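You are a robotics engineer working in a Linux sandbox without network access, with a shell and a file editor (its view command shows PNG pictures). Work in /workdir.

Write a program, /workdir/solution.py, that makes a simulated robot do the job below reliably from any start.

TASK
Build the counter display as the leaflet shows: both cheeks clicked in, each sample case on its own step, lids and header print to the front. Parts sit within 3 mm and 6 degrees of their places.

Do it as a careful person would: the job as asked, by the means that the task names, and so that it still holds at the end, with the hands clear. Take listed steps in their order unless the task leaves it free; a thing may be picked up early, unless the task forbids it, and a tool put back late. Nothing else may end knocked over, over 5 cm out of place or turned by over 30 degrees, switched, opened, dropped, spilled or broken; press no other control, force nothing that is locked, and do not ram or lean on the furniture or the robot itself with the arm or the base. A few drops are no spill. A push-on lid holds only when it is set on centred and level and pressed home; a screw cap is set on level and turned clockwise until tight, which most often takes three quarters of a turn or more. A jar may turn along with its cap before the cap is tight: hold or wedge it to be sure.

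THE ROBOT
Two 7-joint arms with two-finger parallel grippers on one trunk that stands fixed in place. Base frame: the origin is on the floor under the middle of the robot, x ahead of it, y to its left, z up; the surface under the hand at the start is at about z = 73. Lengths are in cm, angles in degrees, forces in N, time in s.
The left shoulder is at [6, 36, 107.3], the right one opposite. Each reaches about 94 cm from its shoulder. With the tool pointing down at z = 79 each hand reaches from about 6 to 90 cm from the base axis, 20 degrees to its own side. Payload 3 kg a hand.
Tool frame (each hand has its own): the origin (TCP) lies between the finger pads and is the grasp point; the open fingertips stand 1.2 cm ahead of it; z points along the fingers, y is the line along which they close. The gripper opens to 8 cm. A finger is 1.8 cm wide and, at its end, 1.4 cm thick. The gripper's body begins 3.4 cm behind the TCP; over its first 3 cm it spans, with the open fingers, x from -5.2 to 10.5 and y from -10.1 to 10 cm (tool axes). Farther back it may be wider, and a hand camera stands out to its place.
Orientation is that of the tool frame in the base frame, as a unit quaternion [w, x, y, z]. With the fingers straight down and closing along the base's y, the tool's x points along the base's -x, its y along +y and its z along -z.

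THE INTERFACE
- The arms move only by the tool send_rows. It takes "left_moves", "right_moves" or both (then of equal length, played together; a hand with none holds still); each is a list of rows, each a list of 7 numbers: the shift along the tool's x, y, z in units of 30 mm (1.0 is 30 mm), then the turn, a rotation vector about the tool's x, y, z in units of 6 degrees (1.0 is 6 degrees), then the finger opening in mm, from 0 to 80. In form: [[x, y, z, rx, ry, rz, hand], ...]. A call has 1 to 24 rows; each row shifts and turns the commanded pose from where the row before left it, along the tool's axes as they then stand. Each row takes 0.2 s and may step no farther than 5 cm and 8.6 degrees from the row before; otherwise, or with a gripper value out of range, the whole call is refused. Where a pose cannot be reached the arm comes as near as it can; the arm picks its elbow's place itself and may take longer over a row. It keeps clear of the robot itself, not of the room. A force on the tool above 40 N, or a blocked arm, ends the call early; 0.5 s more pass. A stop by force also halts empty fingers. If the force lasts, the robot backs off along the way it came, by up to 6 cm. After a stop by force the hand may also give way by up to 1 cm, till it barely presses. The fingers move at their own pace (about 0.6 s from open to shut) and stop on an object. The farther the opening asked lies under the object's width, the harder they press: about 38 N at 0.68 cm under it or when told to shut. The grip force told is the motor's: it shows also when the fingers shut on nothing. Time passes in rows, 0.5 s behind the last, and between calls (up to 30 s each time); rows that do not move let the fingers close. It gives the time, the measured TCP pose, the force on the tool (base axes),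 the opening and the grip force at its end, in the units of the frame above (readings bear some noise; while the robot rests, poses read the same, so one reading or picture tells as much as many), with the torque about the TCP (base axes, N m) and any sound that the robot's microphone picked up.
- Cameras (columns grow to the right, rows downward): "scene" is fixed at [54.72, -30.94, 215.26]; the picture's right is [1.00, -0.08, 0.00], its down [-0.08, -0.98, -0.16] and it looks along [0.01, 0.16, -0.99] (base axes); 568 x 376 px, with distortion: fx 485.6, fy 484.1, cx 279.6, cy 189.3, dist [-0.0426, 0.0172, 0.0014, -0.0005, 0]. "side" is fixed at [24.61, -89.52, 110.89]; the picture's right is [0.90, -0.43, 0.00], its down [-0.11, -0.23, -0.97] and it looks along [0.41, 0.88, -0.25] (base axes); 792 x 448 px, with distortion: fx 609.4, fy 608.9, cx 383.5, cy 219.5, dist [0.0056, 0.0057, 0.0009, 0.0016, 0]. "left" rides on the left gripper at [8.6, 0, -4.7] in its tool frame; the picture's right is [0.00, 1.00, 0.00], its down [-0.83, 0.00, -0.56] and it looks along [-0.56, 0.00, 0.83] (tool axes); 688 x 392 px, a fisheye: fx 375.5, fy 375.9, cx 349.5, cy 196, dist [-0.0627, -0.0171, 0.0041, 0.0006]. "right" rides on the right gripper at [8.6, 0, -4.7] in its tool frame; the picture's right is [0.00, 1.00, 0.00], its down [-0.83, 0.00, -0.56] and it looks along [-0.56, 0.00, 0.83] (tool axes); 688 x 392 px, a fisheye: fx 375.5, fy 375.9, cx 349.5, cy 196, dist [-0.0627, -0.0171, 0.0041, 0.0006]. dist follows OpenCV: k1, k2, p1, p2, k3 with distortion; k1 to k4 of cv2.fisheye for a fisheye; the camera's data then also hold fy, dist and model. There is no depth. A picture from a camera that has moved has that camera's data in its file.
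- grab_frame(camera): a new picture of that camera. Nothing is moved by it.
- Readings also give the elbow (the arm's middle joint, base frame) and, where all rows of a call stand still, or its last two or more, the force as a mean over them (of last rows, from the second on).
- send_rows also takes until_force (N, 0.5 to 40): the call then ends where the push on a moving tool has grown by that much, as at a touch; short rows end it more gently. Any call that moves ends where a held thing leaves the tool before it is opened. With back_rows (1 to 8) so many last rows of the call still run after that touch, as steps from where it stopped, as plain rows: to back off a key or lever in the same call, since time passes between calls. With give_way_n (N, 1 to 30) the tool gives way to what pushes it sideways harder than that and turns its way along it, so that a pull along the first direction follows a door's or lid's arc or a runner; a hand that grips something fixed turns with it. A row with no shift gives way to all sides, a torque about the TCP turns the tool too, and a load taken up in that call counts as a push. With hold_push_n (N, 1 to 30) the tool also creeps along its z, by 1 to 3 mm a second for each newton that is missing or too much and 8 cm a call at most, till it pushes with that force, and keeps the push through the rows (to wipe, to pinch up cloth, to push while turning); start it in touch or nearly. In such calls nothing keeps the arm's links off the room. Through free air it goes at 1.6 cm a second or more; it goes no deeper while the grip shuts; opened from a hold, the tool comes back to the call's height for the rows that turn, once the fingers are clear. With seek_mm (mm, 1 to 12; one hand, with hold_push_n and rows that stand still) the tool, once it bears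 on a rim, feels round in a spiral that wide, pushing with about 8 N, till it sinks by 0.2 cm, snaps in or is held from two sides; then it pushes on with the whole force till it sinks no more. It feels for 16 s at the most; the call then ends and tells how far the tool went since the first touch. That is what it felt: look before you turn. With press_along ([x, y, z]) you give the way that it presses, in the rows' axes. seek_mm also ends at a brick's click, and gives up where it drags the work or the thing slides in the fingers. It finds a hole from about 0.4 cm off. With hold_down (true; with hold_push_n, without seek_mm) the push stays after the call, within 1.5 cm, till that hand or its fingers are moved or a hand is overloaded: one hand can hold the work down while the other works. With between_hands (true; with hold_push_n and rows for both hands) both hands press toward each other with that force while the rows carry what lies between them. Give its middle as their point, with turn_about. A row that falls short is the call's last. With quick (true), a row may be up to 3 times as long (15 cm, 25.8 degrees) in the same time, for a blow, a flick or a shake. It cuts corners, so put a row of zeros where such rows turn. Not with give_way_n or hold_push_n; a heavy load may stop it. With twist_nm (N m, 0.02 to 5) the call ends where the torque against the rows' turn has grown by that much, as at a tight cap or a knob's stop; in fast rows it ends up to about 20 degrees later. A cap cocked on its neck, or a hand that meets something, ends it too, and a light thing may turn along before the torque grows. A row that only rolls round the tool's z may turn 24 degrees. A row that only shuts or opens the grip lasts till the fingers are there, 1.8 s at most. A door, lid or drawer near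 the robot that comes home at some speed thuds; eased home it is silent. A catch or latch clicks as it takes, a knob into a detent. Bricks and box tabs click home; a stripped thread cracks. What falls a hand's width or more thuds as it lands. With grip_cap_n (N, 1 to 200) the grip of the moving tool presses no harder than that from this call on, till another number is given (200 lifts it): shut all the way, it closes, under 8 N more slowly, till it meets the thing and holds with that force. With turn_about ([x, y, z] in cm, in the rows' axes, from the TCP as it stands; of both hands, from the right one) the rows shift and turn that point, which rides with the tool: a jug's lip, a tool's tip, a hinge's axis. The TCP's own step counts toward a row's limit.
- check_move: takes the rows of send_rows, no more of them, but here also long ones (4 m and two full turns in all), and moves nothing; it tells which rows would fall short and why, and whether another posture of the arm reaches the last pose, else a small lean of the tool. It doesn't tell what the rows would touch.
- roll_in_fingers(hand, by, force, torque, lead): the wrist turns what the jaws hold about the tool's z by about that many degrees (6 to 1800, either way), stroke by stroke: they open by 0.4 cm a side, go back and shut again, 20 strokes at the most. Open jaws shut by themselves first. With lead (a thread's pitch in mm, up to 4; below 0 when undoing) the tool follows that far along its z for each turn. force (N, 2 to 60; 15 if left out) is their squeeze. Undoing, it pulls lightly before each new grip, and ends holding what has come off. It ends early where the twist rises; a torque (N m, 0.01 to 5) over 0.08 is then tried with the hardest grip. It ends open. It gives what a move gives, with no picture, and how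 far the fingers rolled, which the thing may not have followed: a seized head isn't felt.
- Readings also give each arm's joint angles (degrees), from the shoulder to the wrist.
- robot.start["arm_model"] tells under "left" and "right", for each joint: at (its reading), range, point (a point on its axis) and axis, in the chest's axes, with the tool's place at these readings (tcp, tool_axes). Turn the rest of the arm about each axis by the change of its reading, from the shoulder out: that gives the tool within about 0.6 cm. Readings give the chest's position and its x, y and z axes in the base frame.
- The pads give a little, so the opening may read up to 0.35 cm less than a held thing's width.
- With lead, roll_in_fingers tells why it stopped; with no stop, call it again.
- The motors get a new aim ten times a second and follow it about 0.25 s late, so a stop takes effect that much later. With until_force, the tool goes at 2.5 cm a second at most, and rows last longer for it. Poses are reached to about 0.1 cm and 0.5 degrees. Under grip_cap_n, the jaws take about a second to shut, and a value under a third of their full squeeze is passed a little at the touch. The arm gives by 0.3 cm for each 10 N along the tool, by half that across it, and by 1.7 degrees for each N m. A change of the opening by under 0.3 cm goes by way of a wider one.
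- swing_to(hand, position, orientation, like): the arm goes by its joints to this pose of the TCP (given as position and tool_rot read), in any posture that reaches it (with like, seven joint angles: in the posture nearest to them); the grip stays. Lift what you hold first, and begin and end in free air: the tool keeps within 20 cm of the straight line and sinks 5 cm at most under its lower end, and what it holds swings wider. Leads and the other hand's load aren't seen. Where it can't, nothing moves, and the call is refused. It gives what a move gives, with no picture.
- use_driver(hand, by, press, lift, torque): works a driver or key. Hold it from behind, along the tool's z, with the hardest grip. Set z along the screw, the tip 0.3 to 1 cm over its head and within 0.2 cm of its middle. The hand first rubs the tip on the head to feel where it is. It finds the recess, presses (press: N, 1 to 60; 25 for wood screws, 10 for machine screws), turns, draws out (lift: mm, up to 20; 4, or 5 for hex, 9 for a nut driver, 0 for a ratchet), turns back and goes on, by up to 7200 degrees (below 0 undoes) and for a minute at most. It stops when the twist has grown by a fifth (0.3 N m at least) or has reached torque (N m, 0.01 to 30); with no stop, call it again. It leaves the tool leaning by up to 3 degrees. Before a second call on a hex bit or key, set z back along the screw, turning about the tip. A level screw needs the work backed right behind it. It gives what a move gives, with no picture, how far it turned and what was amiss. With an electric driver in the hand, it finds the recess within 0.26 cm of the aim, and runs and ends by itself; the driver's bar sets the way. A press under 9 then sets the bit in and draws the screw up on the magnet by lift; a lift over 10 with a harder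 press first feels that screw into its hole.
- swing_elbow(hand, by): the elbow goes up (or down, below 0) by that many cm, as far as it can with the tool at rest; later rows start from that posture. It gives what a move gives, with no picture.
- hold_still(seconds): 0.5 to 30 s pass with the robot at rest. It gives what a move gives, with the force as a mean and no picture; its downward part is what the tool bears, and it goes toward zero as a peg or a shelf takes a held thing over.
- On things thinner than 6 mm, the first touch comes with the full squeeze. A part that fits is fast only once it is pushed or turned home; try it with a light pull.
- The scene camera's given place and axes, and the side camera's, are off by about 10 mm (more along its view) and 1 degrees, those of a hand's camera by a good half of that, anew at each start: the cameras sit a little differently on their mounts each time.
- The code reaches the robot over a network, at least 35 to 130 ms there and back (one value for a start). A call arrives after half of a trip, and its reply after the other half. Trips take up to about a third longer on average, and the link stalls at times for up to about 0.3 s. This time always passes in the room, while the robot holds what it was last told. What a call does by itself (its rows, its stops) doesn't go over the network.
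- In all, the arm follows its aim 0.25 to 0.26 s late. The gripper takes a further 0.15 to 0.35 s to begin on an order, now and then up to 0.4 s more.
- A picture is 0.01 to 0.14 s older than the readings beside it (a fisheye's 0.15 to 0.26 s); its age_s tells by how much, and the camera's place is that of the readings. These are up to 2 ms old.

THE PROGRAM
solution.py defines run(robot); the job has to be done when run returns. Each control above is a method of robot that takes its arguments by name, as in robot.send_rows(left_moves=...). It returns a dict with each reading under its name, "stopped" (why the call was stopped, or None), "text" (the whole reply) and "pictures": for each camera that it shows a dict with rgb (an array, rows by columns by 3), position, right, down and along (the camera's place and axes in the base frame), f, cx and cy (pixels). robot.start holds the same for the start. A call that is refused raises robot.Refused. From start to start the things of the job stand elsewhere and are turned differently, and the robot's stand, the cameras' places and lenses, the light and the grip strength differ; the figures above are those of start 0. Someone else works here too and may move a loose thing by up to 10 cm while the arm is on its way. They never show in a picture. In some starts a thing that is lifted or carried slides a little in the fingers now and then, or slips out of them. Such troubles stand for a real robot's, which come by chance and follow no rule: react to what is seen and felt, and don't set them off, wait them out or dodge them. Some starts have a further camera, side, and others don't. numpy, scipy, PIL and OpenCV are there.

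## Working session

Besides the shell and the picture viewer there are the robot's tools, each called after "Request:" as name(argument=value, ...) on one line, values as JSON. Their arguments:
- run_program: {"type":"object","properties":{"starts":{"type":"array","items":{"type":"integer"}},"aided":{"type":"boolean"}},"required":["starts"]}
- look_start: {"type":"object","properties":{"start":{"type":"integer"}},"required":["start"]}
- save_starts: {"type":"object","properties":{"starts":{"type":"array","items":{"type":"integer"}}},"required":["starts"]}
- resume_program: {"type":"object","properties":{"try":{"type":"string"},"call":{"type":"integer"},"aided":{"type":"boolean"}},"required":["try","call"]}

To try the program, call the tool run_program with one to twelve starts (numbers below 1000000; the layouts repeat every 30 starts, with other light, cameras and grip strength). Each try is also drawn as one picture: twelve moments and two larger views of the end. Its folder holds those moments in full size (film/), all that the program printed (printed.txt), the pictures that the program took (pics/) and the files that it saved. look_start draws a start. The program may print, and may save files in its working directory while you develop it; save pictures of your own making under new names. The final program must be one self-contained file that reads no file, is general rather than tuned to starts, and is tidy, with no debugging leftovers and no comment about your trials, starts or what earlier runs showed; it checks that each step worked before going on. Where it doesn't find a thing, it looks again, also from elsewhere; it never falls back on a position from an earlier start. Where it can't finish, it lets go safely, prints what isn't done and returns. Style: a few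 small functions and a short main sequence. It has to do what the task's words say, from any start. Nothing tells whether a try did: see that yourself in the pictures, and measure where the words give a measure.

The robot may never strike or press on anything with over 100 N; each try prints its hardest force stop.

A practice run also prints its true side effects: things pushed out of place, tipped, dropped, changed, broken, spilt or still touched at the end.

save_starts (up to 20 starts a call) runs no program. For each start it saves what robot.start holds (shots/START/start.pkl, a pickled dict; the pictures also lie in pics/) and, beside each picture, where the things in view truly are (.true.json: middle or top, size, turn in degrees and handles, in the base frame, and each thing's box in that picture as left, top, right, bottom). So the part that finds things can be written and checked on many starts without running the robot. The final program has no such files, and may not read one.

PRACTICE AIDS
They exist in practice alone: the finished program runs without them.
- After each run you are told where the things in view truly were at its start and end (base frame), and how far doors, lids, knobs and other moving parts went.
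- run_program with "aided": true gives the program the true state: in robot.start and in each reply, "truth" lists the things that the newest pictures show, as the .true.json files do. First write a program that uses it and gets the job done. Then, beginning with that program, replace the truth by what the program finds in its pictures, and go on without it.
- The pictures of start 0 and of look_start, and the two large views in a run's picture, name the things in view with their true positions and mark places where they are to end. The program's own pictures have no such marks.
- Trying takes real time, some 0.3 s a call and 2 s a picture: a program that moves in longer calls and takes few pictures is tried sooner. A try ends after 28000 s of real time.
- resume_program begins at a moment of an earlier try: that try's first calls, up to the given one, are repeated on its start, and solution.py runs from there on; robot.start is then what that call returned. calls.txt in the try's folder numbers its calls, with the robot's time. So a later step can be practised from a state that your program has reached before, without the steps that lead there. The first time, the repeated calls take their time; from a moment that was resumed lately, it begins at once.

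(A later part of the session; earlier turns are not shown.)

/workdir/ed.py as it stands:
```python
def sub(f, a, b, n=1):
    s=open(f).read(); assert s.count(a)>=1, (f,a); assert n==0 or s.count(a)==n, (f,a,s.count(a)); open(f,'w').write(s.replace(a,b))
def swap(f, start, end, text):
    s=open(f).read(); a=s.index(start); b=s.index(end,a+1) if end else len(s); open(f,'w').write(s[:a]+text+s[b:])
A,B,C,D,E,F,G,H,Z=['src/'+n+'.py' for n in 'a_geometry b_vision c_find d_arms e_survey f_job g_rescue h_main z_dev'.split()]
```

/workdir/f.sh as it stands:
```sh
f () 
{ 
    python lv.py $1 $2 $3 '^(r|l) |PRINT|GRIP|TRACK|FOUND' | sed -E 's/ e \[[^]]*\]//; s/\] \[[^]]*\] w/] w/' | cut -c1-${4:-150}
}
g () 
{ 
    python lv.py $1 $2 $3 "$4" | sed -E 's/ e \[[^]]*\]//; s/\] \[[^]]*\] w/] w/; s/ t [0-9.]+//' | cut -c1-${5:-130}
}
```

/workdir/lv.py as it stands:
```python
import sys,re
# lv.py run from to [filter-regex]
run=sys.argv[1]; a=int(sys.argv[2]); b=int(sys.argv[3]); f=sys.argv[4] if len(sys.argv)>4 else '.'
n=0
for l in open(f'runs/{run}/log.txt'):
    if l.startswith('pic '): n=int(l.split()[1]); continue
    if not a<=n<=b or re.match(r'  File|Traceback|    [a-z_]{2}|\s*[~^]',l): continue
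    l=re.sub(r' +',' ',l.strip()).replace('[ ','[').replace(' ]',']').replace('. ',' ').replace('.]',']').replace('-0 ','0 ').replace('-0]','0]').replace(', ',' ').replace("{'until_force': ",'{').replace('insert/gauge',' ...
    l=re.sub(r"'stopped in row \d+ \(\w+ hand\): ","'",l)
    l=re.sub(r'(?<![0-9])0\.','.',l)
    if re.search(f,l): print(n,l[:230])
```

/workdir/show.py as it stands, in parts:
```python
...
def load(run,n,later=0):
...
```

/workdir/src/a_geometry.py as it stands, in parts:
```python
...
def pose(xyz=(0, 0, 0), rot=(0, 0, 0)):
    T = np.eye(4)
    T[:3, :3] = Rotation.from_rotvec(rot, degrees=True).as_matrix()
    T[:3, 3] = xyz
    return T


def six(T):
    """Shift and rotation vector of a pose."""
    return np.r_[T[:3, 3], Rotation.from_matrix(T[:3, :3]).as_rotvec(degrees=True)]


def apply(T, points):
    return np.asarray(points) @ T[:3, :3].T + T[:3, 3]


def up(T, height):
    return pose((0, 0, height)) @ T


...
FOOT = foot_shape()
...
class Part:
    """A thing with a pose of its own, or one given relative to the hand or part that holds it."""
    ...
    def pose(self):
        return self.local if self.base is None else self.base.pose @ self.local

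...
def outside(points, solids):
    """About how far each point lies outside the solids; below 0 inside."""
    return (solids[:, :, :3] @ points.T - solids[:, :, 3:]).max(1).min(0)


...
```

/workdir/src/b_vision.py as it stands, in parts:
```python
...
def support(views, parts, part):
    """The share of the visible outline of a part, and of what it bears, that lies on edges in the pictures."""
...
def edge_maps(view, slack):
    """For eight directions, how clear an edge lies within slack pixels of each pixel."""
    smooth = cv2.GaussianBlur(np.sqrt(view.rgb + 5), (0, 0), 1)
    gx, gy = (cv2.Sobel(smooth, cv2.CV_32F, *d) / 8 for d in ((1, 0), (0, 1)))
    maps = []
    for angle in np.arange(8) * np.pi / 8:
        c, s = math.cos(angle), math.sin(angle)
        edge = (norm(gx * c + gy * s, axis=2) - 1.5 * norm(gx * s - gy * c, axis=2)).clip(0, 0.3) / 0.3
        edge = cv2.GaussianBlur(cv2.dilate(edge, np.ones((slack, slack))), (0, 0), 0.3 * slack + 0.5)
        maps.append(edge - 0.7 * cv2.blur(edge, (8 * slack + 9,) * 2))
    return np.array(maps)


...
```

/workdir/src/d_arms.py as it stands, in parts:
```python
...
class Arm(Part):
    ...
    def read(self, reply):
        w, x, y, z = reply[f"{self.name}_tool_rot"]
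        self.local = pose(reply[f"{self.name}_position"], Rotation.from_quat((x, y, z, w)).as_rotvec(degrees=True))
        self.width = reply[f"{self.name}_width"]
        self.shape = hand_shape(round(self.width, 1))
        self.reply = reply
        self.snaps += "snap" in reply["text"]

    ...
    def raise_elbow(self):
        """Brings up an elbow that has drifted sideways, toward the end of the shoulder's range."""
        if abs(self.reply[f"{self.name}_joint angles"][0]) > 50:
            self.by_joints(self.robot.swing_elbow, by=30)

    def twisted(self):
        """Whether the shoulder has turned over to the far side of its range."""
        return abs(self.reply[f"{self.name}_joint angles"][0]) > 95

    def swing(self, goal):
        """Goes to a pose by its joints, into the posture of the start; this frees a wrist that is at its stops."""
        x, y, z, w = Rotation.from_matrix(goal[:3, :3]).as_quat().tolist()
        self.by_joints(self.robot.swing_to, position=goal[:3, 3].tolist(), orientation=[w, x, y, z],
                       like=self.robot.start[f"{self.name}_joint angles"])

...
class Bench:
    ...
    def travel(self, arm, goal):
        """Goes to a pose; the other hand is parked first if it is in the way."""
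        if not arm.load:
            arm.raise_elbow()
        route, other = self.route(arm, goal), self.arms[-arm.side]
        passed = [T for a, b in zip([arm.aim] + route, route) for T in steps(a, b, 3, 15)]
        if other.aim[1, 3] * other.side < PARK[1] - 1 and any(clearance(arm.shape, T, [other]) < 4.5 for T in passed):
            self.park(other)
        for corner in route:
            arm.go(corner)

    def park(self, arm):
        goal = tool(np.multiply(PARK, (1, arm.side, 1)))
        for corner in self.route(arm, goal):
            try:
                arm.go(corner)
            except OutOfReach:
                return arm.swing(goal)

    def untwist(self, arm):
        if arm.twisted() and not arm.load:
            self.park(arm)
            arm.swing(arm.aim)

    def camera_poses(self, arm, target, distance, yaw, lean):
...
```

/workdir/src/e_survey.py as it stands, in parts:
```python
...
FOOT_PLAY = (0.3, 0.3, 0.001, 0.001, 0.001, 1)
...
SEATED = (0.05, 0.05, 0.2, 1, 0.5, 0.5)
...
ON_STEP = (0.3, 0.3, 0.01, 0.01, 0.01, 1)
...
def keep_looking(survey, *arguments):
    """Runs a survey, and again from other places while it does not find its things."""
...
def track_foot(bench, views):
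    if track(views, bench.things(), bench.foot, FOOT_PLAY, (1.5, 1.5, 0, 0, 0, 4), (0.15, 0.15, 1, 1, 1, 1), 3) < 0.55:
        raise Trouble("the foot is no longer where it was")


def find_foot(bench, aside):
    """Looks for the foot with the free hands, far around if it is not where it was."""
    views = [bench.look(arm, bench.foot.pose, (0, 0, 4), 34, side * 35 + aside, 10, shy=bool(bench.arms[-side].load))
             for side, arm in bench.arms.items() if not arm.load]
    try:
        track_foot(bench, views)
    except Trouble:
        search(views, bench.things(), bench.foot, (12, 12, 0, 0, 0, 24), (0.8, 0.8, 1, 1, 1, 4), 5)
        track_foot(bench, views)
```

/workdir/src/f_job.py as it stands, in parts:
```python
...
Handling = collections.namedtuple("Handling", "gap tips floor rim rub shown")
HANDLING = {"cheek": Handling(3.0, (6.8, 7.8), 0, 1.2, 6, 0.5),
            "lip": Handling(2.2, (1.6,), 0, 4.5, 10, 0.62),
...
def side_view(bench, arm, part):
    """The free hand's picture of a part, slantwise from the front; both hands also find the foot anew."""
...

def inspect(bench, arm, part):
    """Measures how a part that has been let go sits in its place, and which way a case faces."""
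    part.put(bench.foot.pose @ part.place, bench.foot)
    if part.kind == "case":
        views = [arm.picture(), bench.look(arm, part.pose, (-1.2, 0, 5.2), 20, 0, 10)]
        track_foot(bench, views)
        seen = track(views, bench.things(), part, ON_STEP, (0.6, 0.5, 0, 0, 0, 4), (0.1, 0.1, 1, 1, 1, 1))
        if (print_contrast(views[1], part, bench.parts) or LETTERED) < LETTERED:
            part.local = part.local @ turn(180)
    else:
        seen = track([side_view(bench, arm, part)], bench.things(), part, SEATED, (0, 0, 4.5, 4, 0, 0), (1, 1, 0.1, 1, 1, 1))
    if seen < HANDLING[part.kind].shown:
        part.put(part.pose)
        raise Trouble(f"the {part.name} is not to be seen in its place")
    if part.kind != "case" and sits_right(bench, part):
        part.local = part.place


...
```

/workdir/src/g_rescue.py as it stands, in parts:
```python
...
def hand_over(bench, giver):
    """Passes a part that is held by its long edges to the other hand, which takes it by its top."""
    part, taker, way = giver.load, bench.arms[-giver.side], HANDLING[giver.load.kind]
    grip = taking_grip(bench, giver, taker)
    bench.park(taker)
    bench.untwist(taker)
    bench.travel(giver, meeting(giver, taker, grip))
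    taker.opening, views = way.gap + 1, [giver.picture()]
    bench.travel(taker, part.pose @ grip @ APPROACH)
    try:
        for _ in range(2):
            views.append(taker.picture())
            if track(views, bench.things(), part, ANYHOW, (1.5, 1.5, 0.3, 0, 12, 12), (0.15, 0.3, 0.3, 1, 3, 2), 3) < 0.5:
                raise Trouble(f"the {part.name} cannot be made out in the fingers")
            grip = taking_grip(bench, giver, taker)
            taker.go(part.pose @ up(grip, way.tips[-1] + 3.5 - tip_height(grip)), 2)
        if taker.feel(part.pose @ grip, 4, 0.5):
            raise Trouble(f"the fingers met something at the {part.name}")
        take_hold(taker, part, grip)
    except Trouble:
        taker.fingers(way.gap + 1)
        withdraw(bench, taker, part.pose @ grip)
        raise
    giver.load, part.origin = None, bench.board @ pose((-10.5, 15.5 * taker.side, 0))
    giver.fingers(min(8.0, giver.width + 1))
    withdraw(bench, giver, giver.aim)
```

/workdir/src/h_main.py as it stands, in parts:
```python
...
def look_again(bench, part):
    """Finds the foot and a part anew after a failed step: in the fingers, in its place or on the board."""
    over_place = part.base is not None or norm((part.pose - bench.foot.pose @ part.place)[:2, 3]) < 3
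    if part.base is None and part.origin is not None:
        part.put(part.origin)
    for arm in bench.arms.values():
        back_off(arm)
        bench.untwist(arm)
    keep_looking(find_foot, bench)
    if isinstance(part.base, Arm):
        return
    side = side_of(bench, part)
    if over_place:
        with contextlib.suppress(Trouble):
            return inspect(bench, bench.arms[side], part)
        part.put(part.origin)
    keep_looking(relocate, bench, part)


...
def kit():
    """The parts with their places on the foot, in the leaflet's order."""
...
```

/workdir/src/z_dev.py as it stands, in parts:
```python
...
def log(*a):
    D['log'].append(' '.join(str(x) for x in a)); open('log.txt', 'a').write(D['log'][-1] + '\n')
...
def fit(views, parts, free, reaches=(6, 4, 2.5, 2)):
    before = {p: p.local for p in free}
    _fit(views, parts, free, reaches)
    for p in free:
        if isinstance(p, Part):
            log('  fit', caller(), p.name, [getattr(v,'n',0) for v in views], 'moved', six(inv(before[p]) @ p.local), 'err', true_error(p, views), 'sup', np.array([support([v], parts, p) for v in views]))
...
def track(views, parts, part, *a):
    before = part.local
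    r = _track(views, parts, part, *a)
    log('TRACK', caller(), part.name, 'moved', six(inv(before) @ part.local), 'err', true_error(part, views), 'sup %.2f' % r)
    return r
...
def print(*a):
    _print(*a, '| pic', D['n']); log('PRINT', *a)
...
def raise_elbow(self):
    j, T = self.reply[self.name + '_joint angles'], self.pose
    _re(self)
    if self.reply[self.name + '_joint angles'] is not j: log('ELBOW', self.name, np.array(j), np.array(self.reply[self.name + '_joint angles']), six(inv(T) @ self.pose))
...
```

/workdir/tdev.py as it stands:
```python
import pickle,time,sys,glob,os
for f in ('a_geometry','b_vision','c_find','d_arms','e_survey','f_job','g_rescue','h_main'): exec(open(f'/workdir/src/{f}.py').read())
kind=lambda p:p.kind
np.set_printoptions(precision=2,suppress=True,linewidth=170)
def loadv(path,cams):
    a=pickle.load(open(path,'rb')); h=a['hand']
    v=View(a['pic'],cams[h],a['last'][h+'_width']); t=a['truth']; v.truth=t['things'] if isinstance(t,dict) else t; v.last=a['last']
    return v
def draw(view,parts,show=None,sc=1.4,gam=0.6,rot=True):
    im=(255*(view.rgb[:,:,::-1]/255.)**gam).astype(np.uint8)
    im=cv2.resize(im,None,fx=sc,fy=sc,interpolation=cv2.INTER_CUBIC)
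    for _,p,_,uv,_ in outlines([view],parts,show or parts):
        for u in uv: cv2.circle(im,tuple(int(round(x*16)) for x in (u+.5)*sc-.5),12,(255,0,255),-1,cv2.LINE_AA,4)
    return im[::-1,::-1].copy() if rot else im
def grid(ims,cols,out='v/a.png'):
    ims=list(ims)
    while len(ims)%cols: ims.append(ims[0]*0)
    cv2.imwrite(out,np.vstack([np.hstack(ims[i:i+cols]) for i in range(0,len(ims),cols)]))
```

View /workdir/v/a.png

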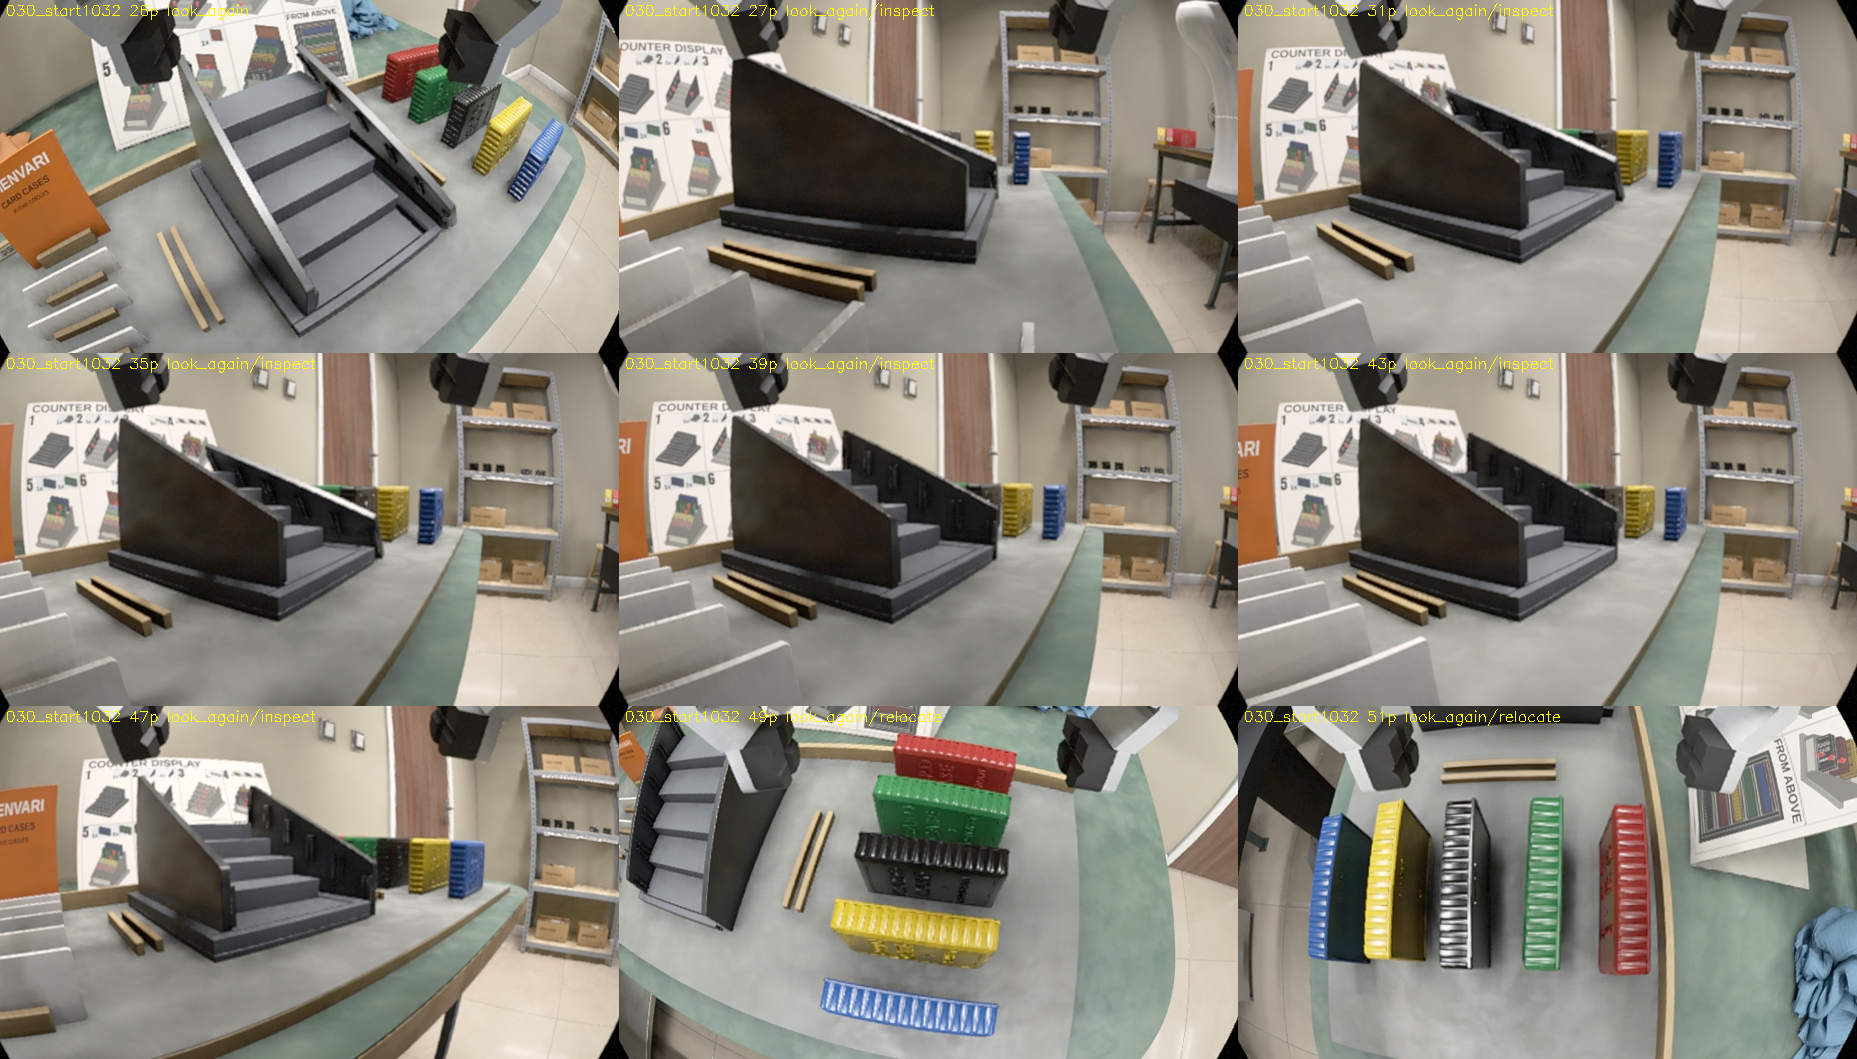

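```bash
cd /workdir && cat > t70.py <<'EOF'
# look_again/inspect events: support in the foot-finding views
from show import *
import re
for run in sorted(glob.glob('runs/0[23][0-9]_*')):
    if not os.path.exists(run+'/log.txt'): continue
    n=0; la=[]; last=None
    for l in open(run+'/log.txt'):
        if l.startswith('pic '):
            n=int(l.split()[1]); tag=l.split()[3]
            if tag=='look_again': la=(la if last=='look_again' else [])+[n]
            last=tag
        m=re.match(r'TRACK look_again/inspect (.*) moved \[([^\]]*)\] err (.*) sup (\S+)',l)
        if m and m.group(1)!='foot' and la:
            try:
                v,P,A=load(run[5:],n); foot=P[0]
                part=max([p for p in P if p.base is foot and p.name==m.group(1)],key=lambda p:p.local[0,3])
            except Exception as e: continue
            d=np.array(m.group(2).split(),float); part.local=part.local@pose(d[:3],d[3:])
            vs=[load(run[5:],k)[0] for k in la[-2:]]
            print(run[5:],n,part.name,'moved',d[[0,1,2,3]],'err',m.group(3)[:20],'sup',m.group(4),'extra',[round(support([x],P,part),2) for x in vs],round(support(vs,P,part),2))
EOF
OMP_NUM_THREADS=1 python t70.py | cut -c1-160; . ./f.sh; g 030_start1041 77 80 '^(r|l) |PRINT|GRIP|TRACK|FOUND|WANT|ELBOW' 170 | head -40
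```

```text
020_start14 59 white lip moved [ 0.   -0.   -0.7   0.03] err [ 3.95  0.66  1.3  - sup 0.64 extra [0.05, 0.15] 0.11
020_start14 63 white lip moved [ 0.    0.07 -1.84  1.64] err [ 3.83  0.75  0.16 - sup 0.71 extra [0.07, 0.09] 0.09
022_start49 34 right cheek moved [-0.    0.01 -0.34 -0.22] err [-0.03  0.05 -0.34 - sup 0.67 extra [0.65, 0.44] 0.56
023_start74 28 right cheek moved [-0.    0.41 -0.27  3.21] err [ 0.65  0.82  0.12   sup 0.89 extra [0.31, 0.31] 0.32
025_start101 55 white lip moved [ 0.    0.   -0.31 -0.14] err [ 0.04 -0.1  -0.31   sup 0.77 extra [0.69, 0.02] 0.4
029_start1005 50 white lip moved [-0.    0.03 -0.81  1.07] err None sup 0.17 extra [0.28, 0.08] 0.21
029_start1005 125 white lip moved [ 0.   -0.    0.04  0.11] err None sup 0.49 extra [0.59, 0.49] 0.58
029_start1005 150 white lip moved [-0.    0.   -0.98 -0.06] err None sup 0.65 extra [0.11, 0.05] 0.09
029_start1005 154 white lip moved [ 0.   -0.03 -1.3  -0.6 ] err None sup 0.65 extra [0.13, 0.06] 0.11
029_start1005 158 white lip moved [-0.    0.   -0.87  0.01] err None sup 0.67 extra [0.09, 0.08] 0.1
029_start1005 162 white lip moved [-0.   -0.03 -1.03 -0.52] err None sup 0.65 extra [0.13, 0.04] 0.1
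029_start1005 166 white lip moved [-0.   -0.   -0.94  0.07] err None sup 0.65 extra [0.1, 0.09] 0.1
029_start1027 57 white lip moved [-0.   -0.14  0.76 -4.47] err None sup 0.59 extra [0.42, 0.37] 0.42
029_start1027 77 white lip moved [-0.    0.13 -0.8   4.82] err None sup 0.74 extra [0.09, 0.48] 0.32
029_start1027 81 white lip moved [ 0.   -0.13 -0.41 -3.67] err None sup 0.76 extra [0.48, 0.45] 0.53
029_start1027 85 white lip moved [ 0.   -0.13 -0.76 -3.66] err None sup 0.76 extra [0.52, 0.41] 0.53
030_start1032 28 right cheek moved [-0.    0.55 -1.68  4.42] err None sup 0.82 extra [0.24, 0.45] 0.35
030_start1032 32 right cheek moved [-0.    0.55 -1.65  4.83] err None sup 0.62 extra [0.24, 0.56] 0.39
030_start1032 36 right cheek moved [-0.    0.55 -1.68  4.84] err None sup 0.64 extra [0.24, 0.52] 0.38
030_start1032 40 right cheek moved [-0.    0.01  0.33  0.07] err None sup 0.54 extra [0.16, 0.33] 0.23
030_start1032 44 right cheek moved [-0.    0.01  0.28 -0.12] err None sup 0.62 extra [0.36, 0.24] 0.32
030_start1032 48 right cheek moved [-0.01  0.01  0.93  0.28] err None sup 0.44 extra [0.31, 0.23] 0.28
77 TRACK read_face green case moved [.02 .02 -.01 0 -.35 .32] err None sup .87
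77 WANT green case [3.73 -27.88 -.01 -.01 -.35 -1.82]
77 GRIP green case right [0 0 5.7] tips 4.50 lean 0 cpu .1
77 ELBOW right [138.6 -51.4 -123.5 93.8 -47.8 61.8 31.8] [160.4 -37.1 -153.4 96 -20.2 51.6 17.5] [-.03 .02 -.11 -.11 0 0]
77 r pick 13 [76.66 -32.48 85.19] F [.0 .8 -.3] w 4.3
78 TRACK pick green case moved [.04 .01 0 0 .03 -.04] err None sup .73
78 r pick 1 [76.58 -32.39 84.68] F [.2 .4 -.3] w 4.3
78 r pick 10 {4} [76.41 -32.25 79.9] F [.2 .4 .3] w 4.3
78 r pick 4 [76.42 -32.25 79.92] F [.3 .1 -1.1] w 2.46
78 r insert 3 [76.53 -32.33 81.95] F [.3 -.2 -.4] w 2.46
78 r insert 4 [76.35 -19.38 83.72] F [-.2 -.8 .0] w 2.46
78 r insert 1 [75.78 -19.35 83.66] F [-.5 -.5 -1.0] w 2.46
78 r insert 4 [75.79 -19.47 98.29] F [.8 -.2 -.4] w 2.46
78 r insert 4 [76.28 -8.55 98.49] F [-.7 .6 -.9] w 2.46 ['right hand out of reach approached as far as the arm can: row 3 (row 3: joint 1 at its end (1 is at the shoulder
78 r insert 2 [76.27 -8.57 98.52] F [.8 -.1 -1.4] w 2.46 ['right hand out of reach approached as far as the arm can: row 1 (row 1: joint 1 at its end (1 is at the shoulde
78 PRINT the right hand does not reach far enough
78 l look_again 15 [55.23 -10.9 99.41] F [.9 .3 -.2] w 8.0 ['left hand out of reach approached as far as the arm can: row 14 (row 14: the arm would meet the other arm; sh
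78 l look_again 2 [55.22 -10.86 99.42] F [.3 -.1 .9] w 8.0 ['left hand out of reach approached as far as the arm can: row 1 (row 1: the arm would meet the other arm; shor
78 l look_again 2 [55.21 -11.04 99.25] F [-.5 -.1 -.1] w 8.0 ['left hand out of reach approached as far as the arm can: row 1 (row 1: the arm would meet the other arm; sh
78 l look_again 2 [55.43 -15.81 93.07] F [.2 .1 -.6] w 8.0
79 TRACK look_again foot moved [-.02 -.03 0 0 0 -.05] err None sup .87
79 r insert 3 [76.29 -8.6 98.89] F [-.1 .4 .0] w 2.46 ['right hand out of reach approached as far as the arm can: row 1 (row 1: joint 1 at its end (1 is at the shoulder);
79 r insert 3 [76.3 -8.75 99.47] F [-.5 .5 -.1] w 2.46 ['right hand out of reach approached as far as the arm can: row 2 (row 2: joint 1 at its end (1 is at the shoulder)
79 r insert 2 [76.27 -8.73 99.4] F [.0 .4 -1.0] w 2.46 ['right hand out of reach approached as far as the arm can: row 1 (row 1: joint 1 at its end (1 is at the shoulder)
79 r insert 2 [76.29 -8.67 99.47] F [-1.1 -.2 -.1] w 2.46 ['right hand out of reach approached as far as the arm can: row 1 (row 1: joint 1 at its end (1 is at the should
79 PRINT the right hand does not reach far enough
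79 l 16 [44.84 41.83 110.07] F [.2 .5 .0] w 8.0
79 r 6 [76.42 -32.3 95] F [-.4 -1.1 -.9] w 2.46
79 r 2 [76.74 -32.43 90.89] F [.0 -.1 -.3] w 2.46
79 r 40 {5} [76.85 -32.37 79.93] F [1.0 -.6 1.2] w 2.46 ['touch']
79 r 4 [76.8 -32.33 79.93] F [.2 .0 .5] w 3.24
79 r 3 [76.76 -32.43 85.36] F [.5 .2 -.1] w 3.24
79 r look_again 4 [76.76 -32.43 85.35] F [.1 -.9 -.7] w 3.24
79 r look_again 3 [76.83 -32.35 90.36] F [-.4 .0 -.5] w 3.24
79 r look_again 12 [44.7 -41.99 110.21] F [-.7 -.7 -.2] w 3.24
79 ELBOW left [59.5 -55 -53.9 139.7 -41.6 82.5 27.9] [20.9 -32.1 -26.2 142.4 -14.3 67.4 3.9] [-.07 .01 -.02 0 .11 -.12]
79 l look_again 15 [60.69 -12.19 99.51] F [-.3 .5 .1] w 8.0
80 l look_again 15 [45.03 42.17 109.98] F [-.5 .6 -.1] w 8.0
80 r look_again 13 [60.6 4.66 99.11] F [.1 .6 .0] w 7.99
```

```bash
cd /workdir && . ./f.sh; g 030_start1041 0 200 'ELBOW' 110; echo; grep -h ELBOW runs/0{29,30}*/log.txt | awk -F'[][]' '{split($2,a," "); split($4,b," "); printf "%d>%d ", a[1], b[1]}'; echo; cat > t71.py <<'EOF'
# support of truly seated parts in the foot-finding views
from show import *
import re
S=collections.defaultdict(list)
for run in sorted(glob.glob('runs/02[2-5]_*')+glob.glob('runs/030*')+glob.glob('runs/029_start101*')):
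    if not os.path.exists(run+'/log.txt'): continue
    tags=[(int(l.split()[1]),l.split()[3]) for l in open(run+'/log.txt') if l.startswith('pic ')]
    pairs=[(a[0],b[0]) for a,b in zip(tags,tags[1:]) if a[1]==b[1]=='look_again'][:2]
    for pr in pairs:
        v,P,A=load(run[5:],pr[1]); vs=[load(run[5:],pr[0])[0],v]; foot=P[0]
        fit(vs,P,{foot:FOOT_PLAY},(3,2))
        for k in ('cheek','lip','case'):
            on=[p for p in P if p.base is foot and p.kind==k]
            if on and not (k=='lip' and any(p.base is foot and p.kind=='case' for p in P)):
                p=max(on,key=lambda p:p.local[0,3]-p.local[1,3]); fit(vs,P,{p:SEATED if k!='case' else ON_STEP},(3,2)); S[k].append(round(support(vs,P,p),2))
for k in S: print(k,sorted(S[k]))
EOF
OMP_NUM_THREADS=1 python t71.py
```

```text
10 ELBOW right [-55.3 41.7 66.9 129.6 -57.1 19.2 1.3] [-27.6 19.7 45.2 133.8 16.3 9.6 -52.4] [.01 -.02 .04 -.3
38 ELBOW right [72.8 -3.2 -41 153.2 52.9 2.7 -61.1] [72.8 -3.1 -40.9 153.1 53.1 2.7 -61.3] [-.04 .05 .02 0 0 0
43 ELBOW right [61.2 -.6 -32.9 147.7 43.6 7.3 -53.6] [61.1 -.5 -32.8 147.6 43.8 7.4 -53.8] [-.03 0 .03 0 0 0]
45 ELBOW right [51.2 -8.7 -29.5 139.9 11.4 21.4 -27.9] [51.2 -8.7 -29.5 139.9 11.4 21.4 -27.9] [0 0 0 0 0 0]
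48 ELBOW right [56.3 1.5 -31.4 141.7 37.2 12.2 -48.9] [56.2 1.5 -31.4 141.7 37.2 12.2 -48.9] [0 0 0 0 0 0]
50 ELBOW right [52.5 -3 -32.3 130.5 17 26.7 -33.3] [52.5 -3 -32.2 130.4 17 26.7 -33.3] [-.01 .01 0 .03 -.01 .1
53 ELBOW right [51.5 5.7 -29.8 133.3 36.8 18.2 -49.9] [51.4 5.7 -29.7 133.3 36.8 18.1 -49.9] [0 0 .01 0 0 0]
55 ELBOW right [50.3 7 -31.6 118.1 25.5 31.5 -38.8] [50.2 6.9 -31.5 118.1 25.5 31.5 -38.8] [.03 -.01 .01 .14 -
57 ELBOW right [50.1 7.5 -31.5 117.7 25.4 31.9 -38.9] [50 7.4 -31.5 117.8 25.4 31.8 -38.9] [.05 .01 -.03 0 0 0
67 ELBOW right [149.5 -57.3 -130.4 75.9 -44.2 66.7 26.5] [160.6 -49.5 -149.1 77.1 -26.5 60.7 19.1] [-.05 .09 .
70 ELBOW right [160.3 -64.8 -109.6 84.1 -62.1 75.2 -33.2] [162.3 -60.2 -115.1 84.6 -56.2 71.6 -35] [-.01 0 -.0
71 ELBOW right [156.8 -40.5 -118.6 107.2 -52.6 53.4 62.7] [162.7 -34.6 -126.8 108 -44.5 48.8 58.6] [-.01 -.01 
72 ELBOW right [121.4 -35.6 -115.5 122.8 -43.8 49.6 31.1] [142.4 -21.5 -138.3 124.9 -21.8 41.1 16.9] [.02 .09 
75 ELBOW right [162.6 -80.5 -92.6 71.5 -80 90.4 -35.7] [163.4 -73.9 -100.7 71.7 -71.1 85.1 -36.8] [-.01 -.03 -
76 ELBOW right [152.3 -60.8 -102.3 95.8 -70.4 71.9 64.4] [161.5 -42.1 -122.4 97.8 -48.7 57 56.7] [-.02 -.01 -.
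77 ELBOW right [138.6 -51.4 -123.5 93.8 -47.8 61.8 31.8] [160.4 -37.1 -153.4 96 -20.2 51.6 17.5] [-.03 .02 -.1
79 ELBOW left [59.5 -55 -53.9 139.7 -41.6 82.5 27.9] [20.9 -32.1 -26.2 142.4 -14.3 67.4 3.9] [-.07 .01 -.02 0 
82 ELBOW right [-54.5 33.5 67 105.7 -31.5 74 14.3] [-14.3 16.6 18.7 107.2 -6.7 67.2 -2.5] [-.02 0 .03 0 0 0]

53>48 52>44 52>52 57>57 58>58 51>51 57>57 65>65 54>54 64>64 55>55 50>50 60>60 52>52 54>43 59>59 50>50 61>61 62>62 68>68 -50>8 64>64 61>61 59>59 73>73 61>16 -106>-106 -106>-106 -127>-145 -87>-113 -105>-105 -122>-122 -99>-106 -125>-158 -139>-155 63>63 -126>-126 58>50 70>70 59>59 -129>-157 -120>-145 66>67 109>85 61>27 51>17 -60>-25 57>41 53>53 65>65 57>-1 50>50 60>41 57>57 55>-4 60>60 61>0 -54>-67 63>63 64>15 78>78 50>29 61>52 55>55 -60>-36 -51>-35 79>79 69>69 51>50 61>60 53>53 55>55 74>67 127>144 90>40 59>41 59>56 61>49 61>55 50>50 59>49 54>54 51>51 60>60 53>53 60>60 50>50 53>53 67>67 60>60 66>66 51>51 71>46 53>5 65>65 83>83 58>35 51>51 65>48 59>59 56>46 56>56 53>53 51>51 55>55 63>63 62>62 54>54 52>52 75>75 69>69 54>42 58>55 54>11 55>55 57>57 64>63 54>54 53>53 59>59 -96>-120 51>17 62>54 52>52 57>45 51>51 55>55 54>54 53>53 68>68 60>60 54>36 51>44 60>54 54>54 63>58 61>53 57>57 56>56 63>63 58>58 65>65 61>61 65>65 52>26 63>63 69>53 61>61 61>61 69>41 59>59 127>143 -63>-57 -61>-61 -61>-30 -54>-89 -91>-104 -103>-112 -131>-143 -116>-144 -131>-144 -127>-147 50>50 61>61 60>47 59>41 80>80 154>160 144>159 138>138 130>157 126>148 158>163 159>163 160>163 161>163 -51>-51 -75>-115 -91>-91 -127>-136 -88>-101 -84>-84 -115>-156 -100>-116 -85>-85 -102>-122 -84>-84 -112>-149 64>10 -111>-130 -89>-89 -129>-152 60>56 58>51 55>36 51>51 54>54 51>51 118>126 -55>-27 72>72 61>61 51>51 56>56 52>52 51>51 50>50 50>50 149>160 160>162 156>162 121>142 162>163 152>161 138>160 59>20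 -54>-14 60>57 56>56 61>42 59>40 59>43 54>54 62>37 -62>-14 54>47 80>80 51>51 50>50 76>76 55>55 67>67 59>59 62>62 147>159 157>163 151>160 120>145 159>163 57>18 -84>-15 
cheek [0.4, 0.83, 0.84, 0.84, 0.85, 0.86, 0.86, 0.87, 0.87, 0.87, 0.88, 0.88, 0.89, 0.89, 0.89, 0.89, 0.9, 0.9, 0.91, 0.91, 0.91, 0.92, 0.93]
case [0.82, 0.84, 0.84, 0.86, 0.87, 0.87, 0.87, 0.88]
lip [0.73, 0.79, 0.87, 0.88, 0.9, 0.92]
```

```bash
cd /workdir && python - <<'EOF'
from ed import *
sub(B, """        maps.append(edge - 0.7 * cv2.blur(edge, (8 * slack + 9,) * 2))
    return np.array(maps)
""", """        maps.append(np.rint(120 * (edge - 0.7 * cv2.blur(edge, (8 * slack + 9,) * 2))).astype(np.int8))
    return np.array(maps)
""")
sub(D, """        if not arm.load:
            arm.raise_elbow()
""", """        if not arm.load:
            self.untwist(arm)
            arm.raise_elbow()
""")
sub(D, """    def twisted(self):
        \"\"\"Whether the shoulder has turned over to the far side of its range.\"\"\"
        return abs(self.reply[f"{self.name}_joint angles"][0]) > 95

""", "")
sub(D, """        if abs(self.reply[f"{self.name}_joint angles"][0]) > 50:
""", """        if abs(self.shoulder) > 50:
""")
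sub(D, """        self.width = reply[f"{self.name}_width"]
""", """        self.width, self.shoulder = reply[f"{self.name}_width"], reply[f"{self.name}_joint angles"][0]
""")
sub(D, """        if arm.twisted() and not arm.load:
            self.park(arm)
            arm.swing(arm.aim)
""", """        \"\"\"Swings an arm back whose shoulder has turned over to the far side of its range.\"\"\"
        if abs(arm.shoulder) > 100:
            with contextlib.suppress(OutOfReach):
                self.park(arm)
                arm.swing(arm.aim)
""")
sub(G, """    bench.untwist(taker)
""", "")
sub(H, """        bench.untwist(arm)
    keep_looking(find_foot, bench)
""", """    views = keep_looking(find_foot, bench)
""")
sub(H, "return inspect(bench, bench.arms[side], part)", "return inspect(bench, bench.arms[side], part, *views)")
sub(E, """(0.8, 0.8, 1, 1, 1, 4), 5)
        track_foot(bench, views)
""", """(0.8, 0.8, 1, 1, 1, 4), 5)
        track_foot(bench, views)
    return views
""")
sub(F, "def inspect(bench, arm, part):", "def inspect(bench, arm, part, *more_views):")
sub(F, "20, 0, 10)]", "20, 0, 10), *more_views]")
sub(F, """        seen = track([side_view(bench, arm, part)], bench.things(), part, SEATED, (0, 0, 4.5, 4, 0, 0), (1, 1, 0.1, 1, 1, 1))
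""", """        views = [side_view(bench, arm, part), *more_views]
        seen = track(views, bench.things(), part, SEATED, (0, 0, 4.5, 4, 0, 0), (1, 1, 0.1, 1, 1, 1))
""")
sub(F, "0, 1.2, 6, 0.5),", "0, 1.2, 6, 0.6),")
EOF
grep -h "TRACK inspect \(left\|right\) cheek" runs/0[123]*/log.txt | awk '{print $NF}' | sort -n | head -8 | tr '\n' ' '
cat > t72.py <<'EOF'
from show import *
import re
k=kit(); foot=Part('foot',FOOT)
for d in (0,0.6,1.2):
  c=k[0][1]; pts=apply(up(c.place,d),c.shape.points); print('share',(outside(pts,FOOT.solids)<0.3).mean())
for run,ns in (('020_start14',(59,63)),('022_start49',(34,)),('023_start74',(28,)),('025_start101',(55,)),('029_start1005',(50,150)),('029_start1027',(57,77)),('030_start1032',(28,32,36,40,44,48))):
    for n in ns:
        v,P,A=load(run,n-1); foot=P[0]; vs=[v]+[load(run,n-j)[0] for j in (2,3)]
        on=[p for p in P if p.base is foot]; part=max(on,key=lambda p:100*(p.kind=='lip')+p.local[0,3]-p.local[1,3]); place=part.local
        things=P+list(A.values())
        s=track(vs,things,part,SEATED,(0,0,4.5,4,0,0),(1,1,0.1,1,1,1)); print(run,n,part.name,[x.tag for x in vs[1:]],six(inv(place)@part.local)[:4],round(s,2))
EOF
OMP_NUM_THREADS=1 python t72.py
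```

```text
0.53 0.54 0.60 0.61 0.63 0.72 0.72 0.75 share 0.42857142857142855
share 0.40773809523809523
share 0.3898809523809524
020_start14 59 white lip ['look_again', 'look_again'] [-0.   -0.   -0.74 -0.03] 0.44
020_start14 63 white lip ['look_again', 'look_again'] [ 0.    0.   -0.14 -0.09] 0.26
022_start49 34 right cheek ['look_again', 'look_again'] [-0.    0.01  0.02  0.32] 0.8
023_start74 28 right cheek ['look_again', 'look_again'] [ 0.    0.41 -0.26  3.21] 0.59
025_start101 55 white lip ['look_again', 'look_again'] [-0.01 -0.03 -0.26 -0.61] 0.49
029_start1005 50 white lip ['look_again', 'look_again'] [-0.01 -0.14  2.75 -4.64] 0.9
029_start1005 150 white lip ['look_again', 'look_again'] [-0.02  0.04  3.85  0.13] 0.61
029_start1027 57 white lip ['look_again', 'look_again'] [-0.   -0.   -0.02 -0.12] 0.38
029_start1027 77 white lip ['look_again', 'look_again'] [-0.02  0.15  3.31  5.24] 0.92
030_start1032 28 right cheek ['look_again', 'look_again'] [-0.01  0.55 -1.68  4.47] 0.5
030_start1032 32 right cheek ['look_again', 'look_again'] [-0.    0.55 -1.65  4.81] 0.46
030_start1032 36 right cheek ['look_again', 'look_again'] [-0.01  0.55 -1.7   4.77] 0.49
030_start1032 40 right cheek ['look_again', 'look_again'] [-0.03  0.    0.07  0.25] 0.4
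030_start1032 44 right cheek ['look_again', 'look_again'] [-0.02  0.02  0.22 -0.12] 0.37
030_start1032 48 right cheek ['look_again', 'look_again'] [ 0.01 -0.    0.96  0.26] 0.35
```

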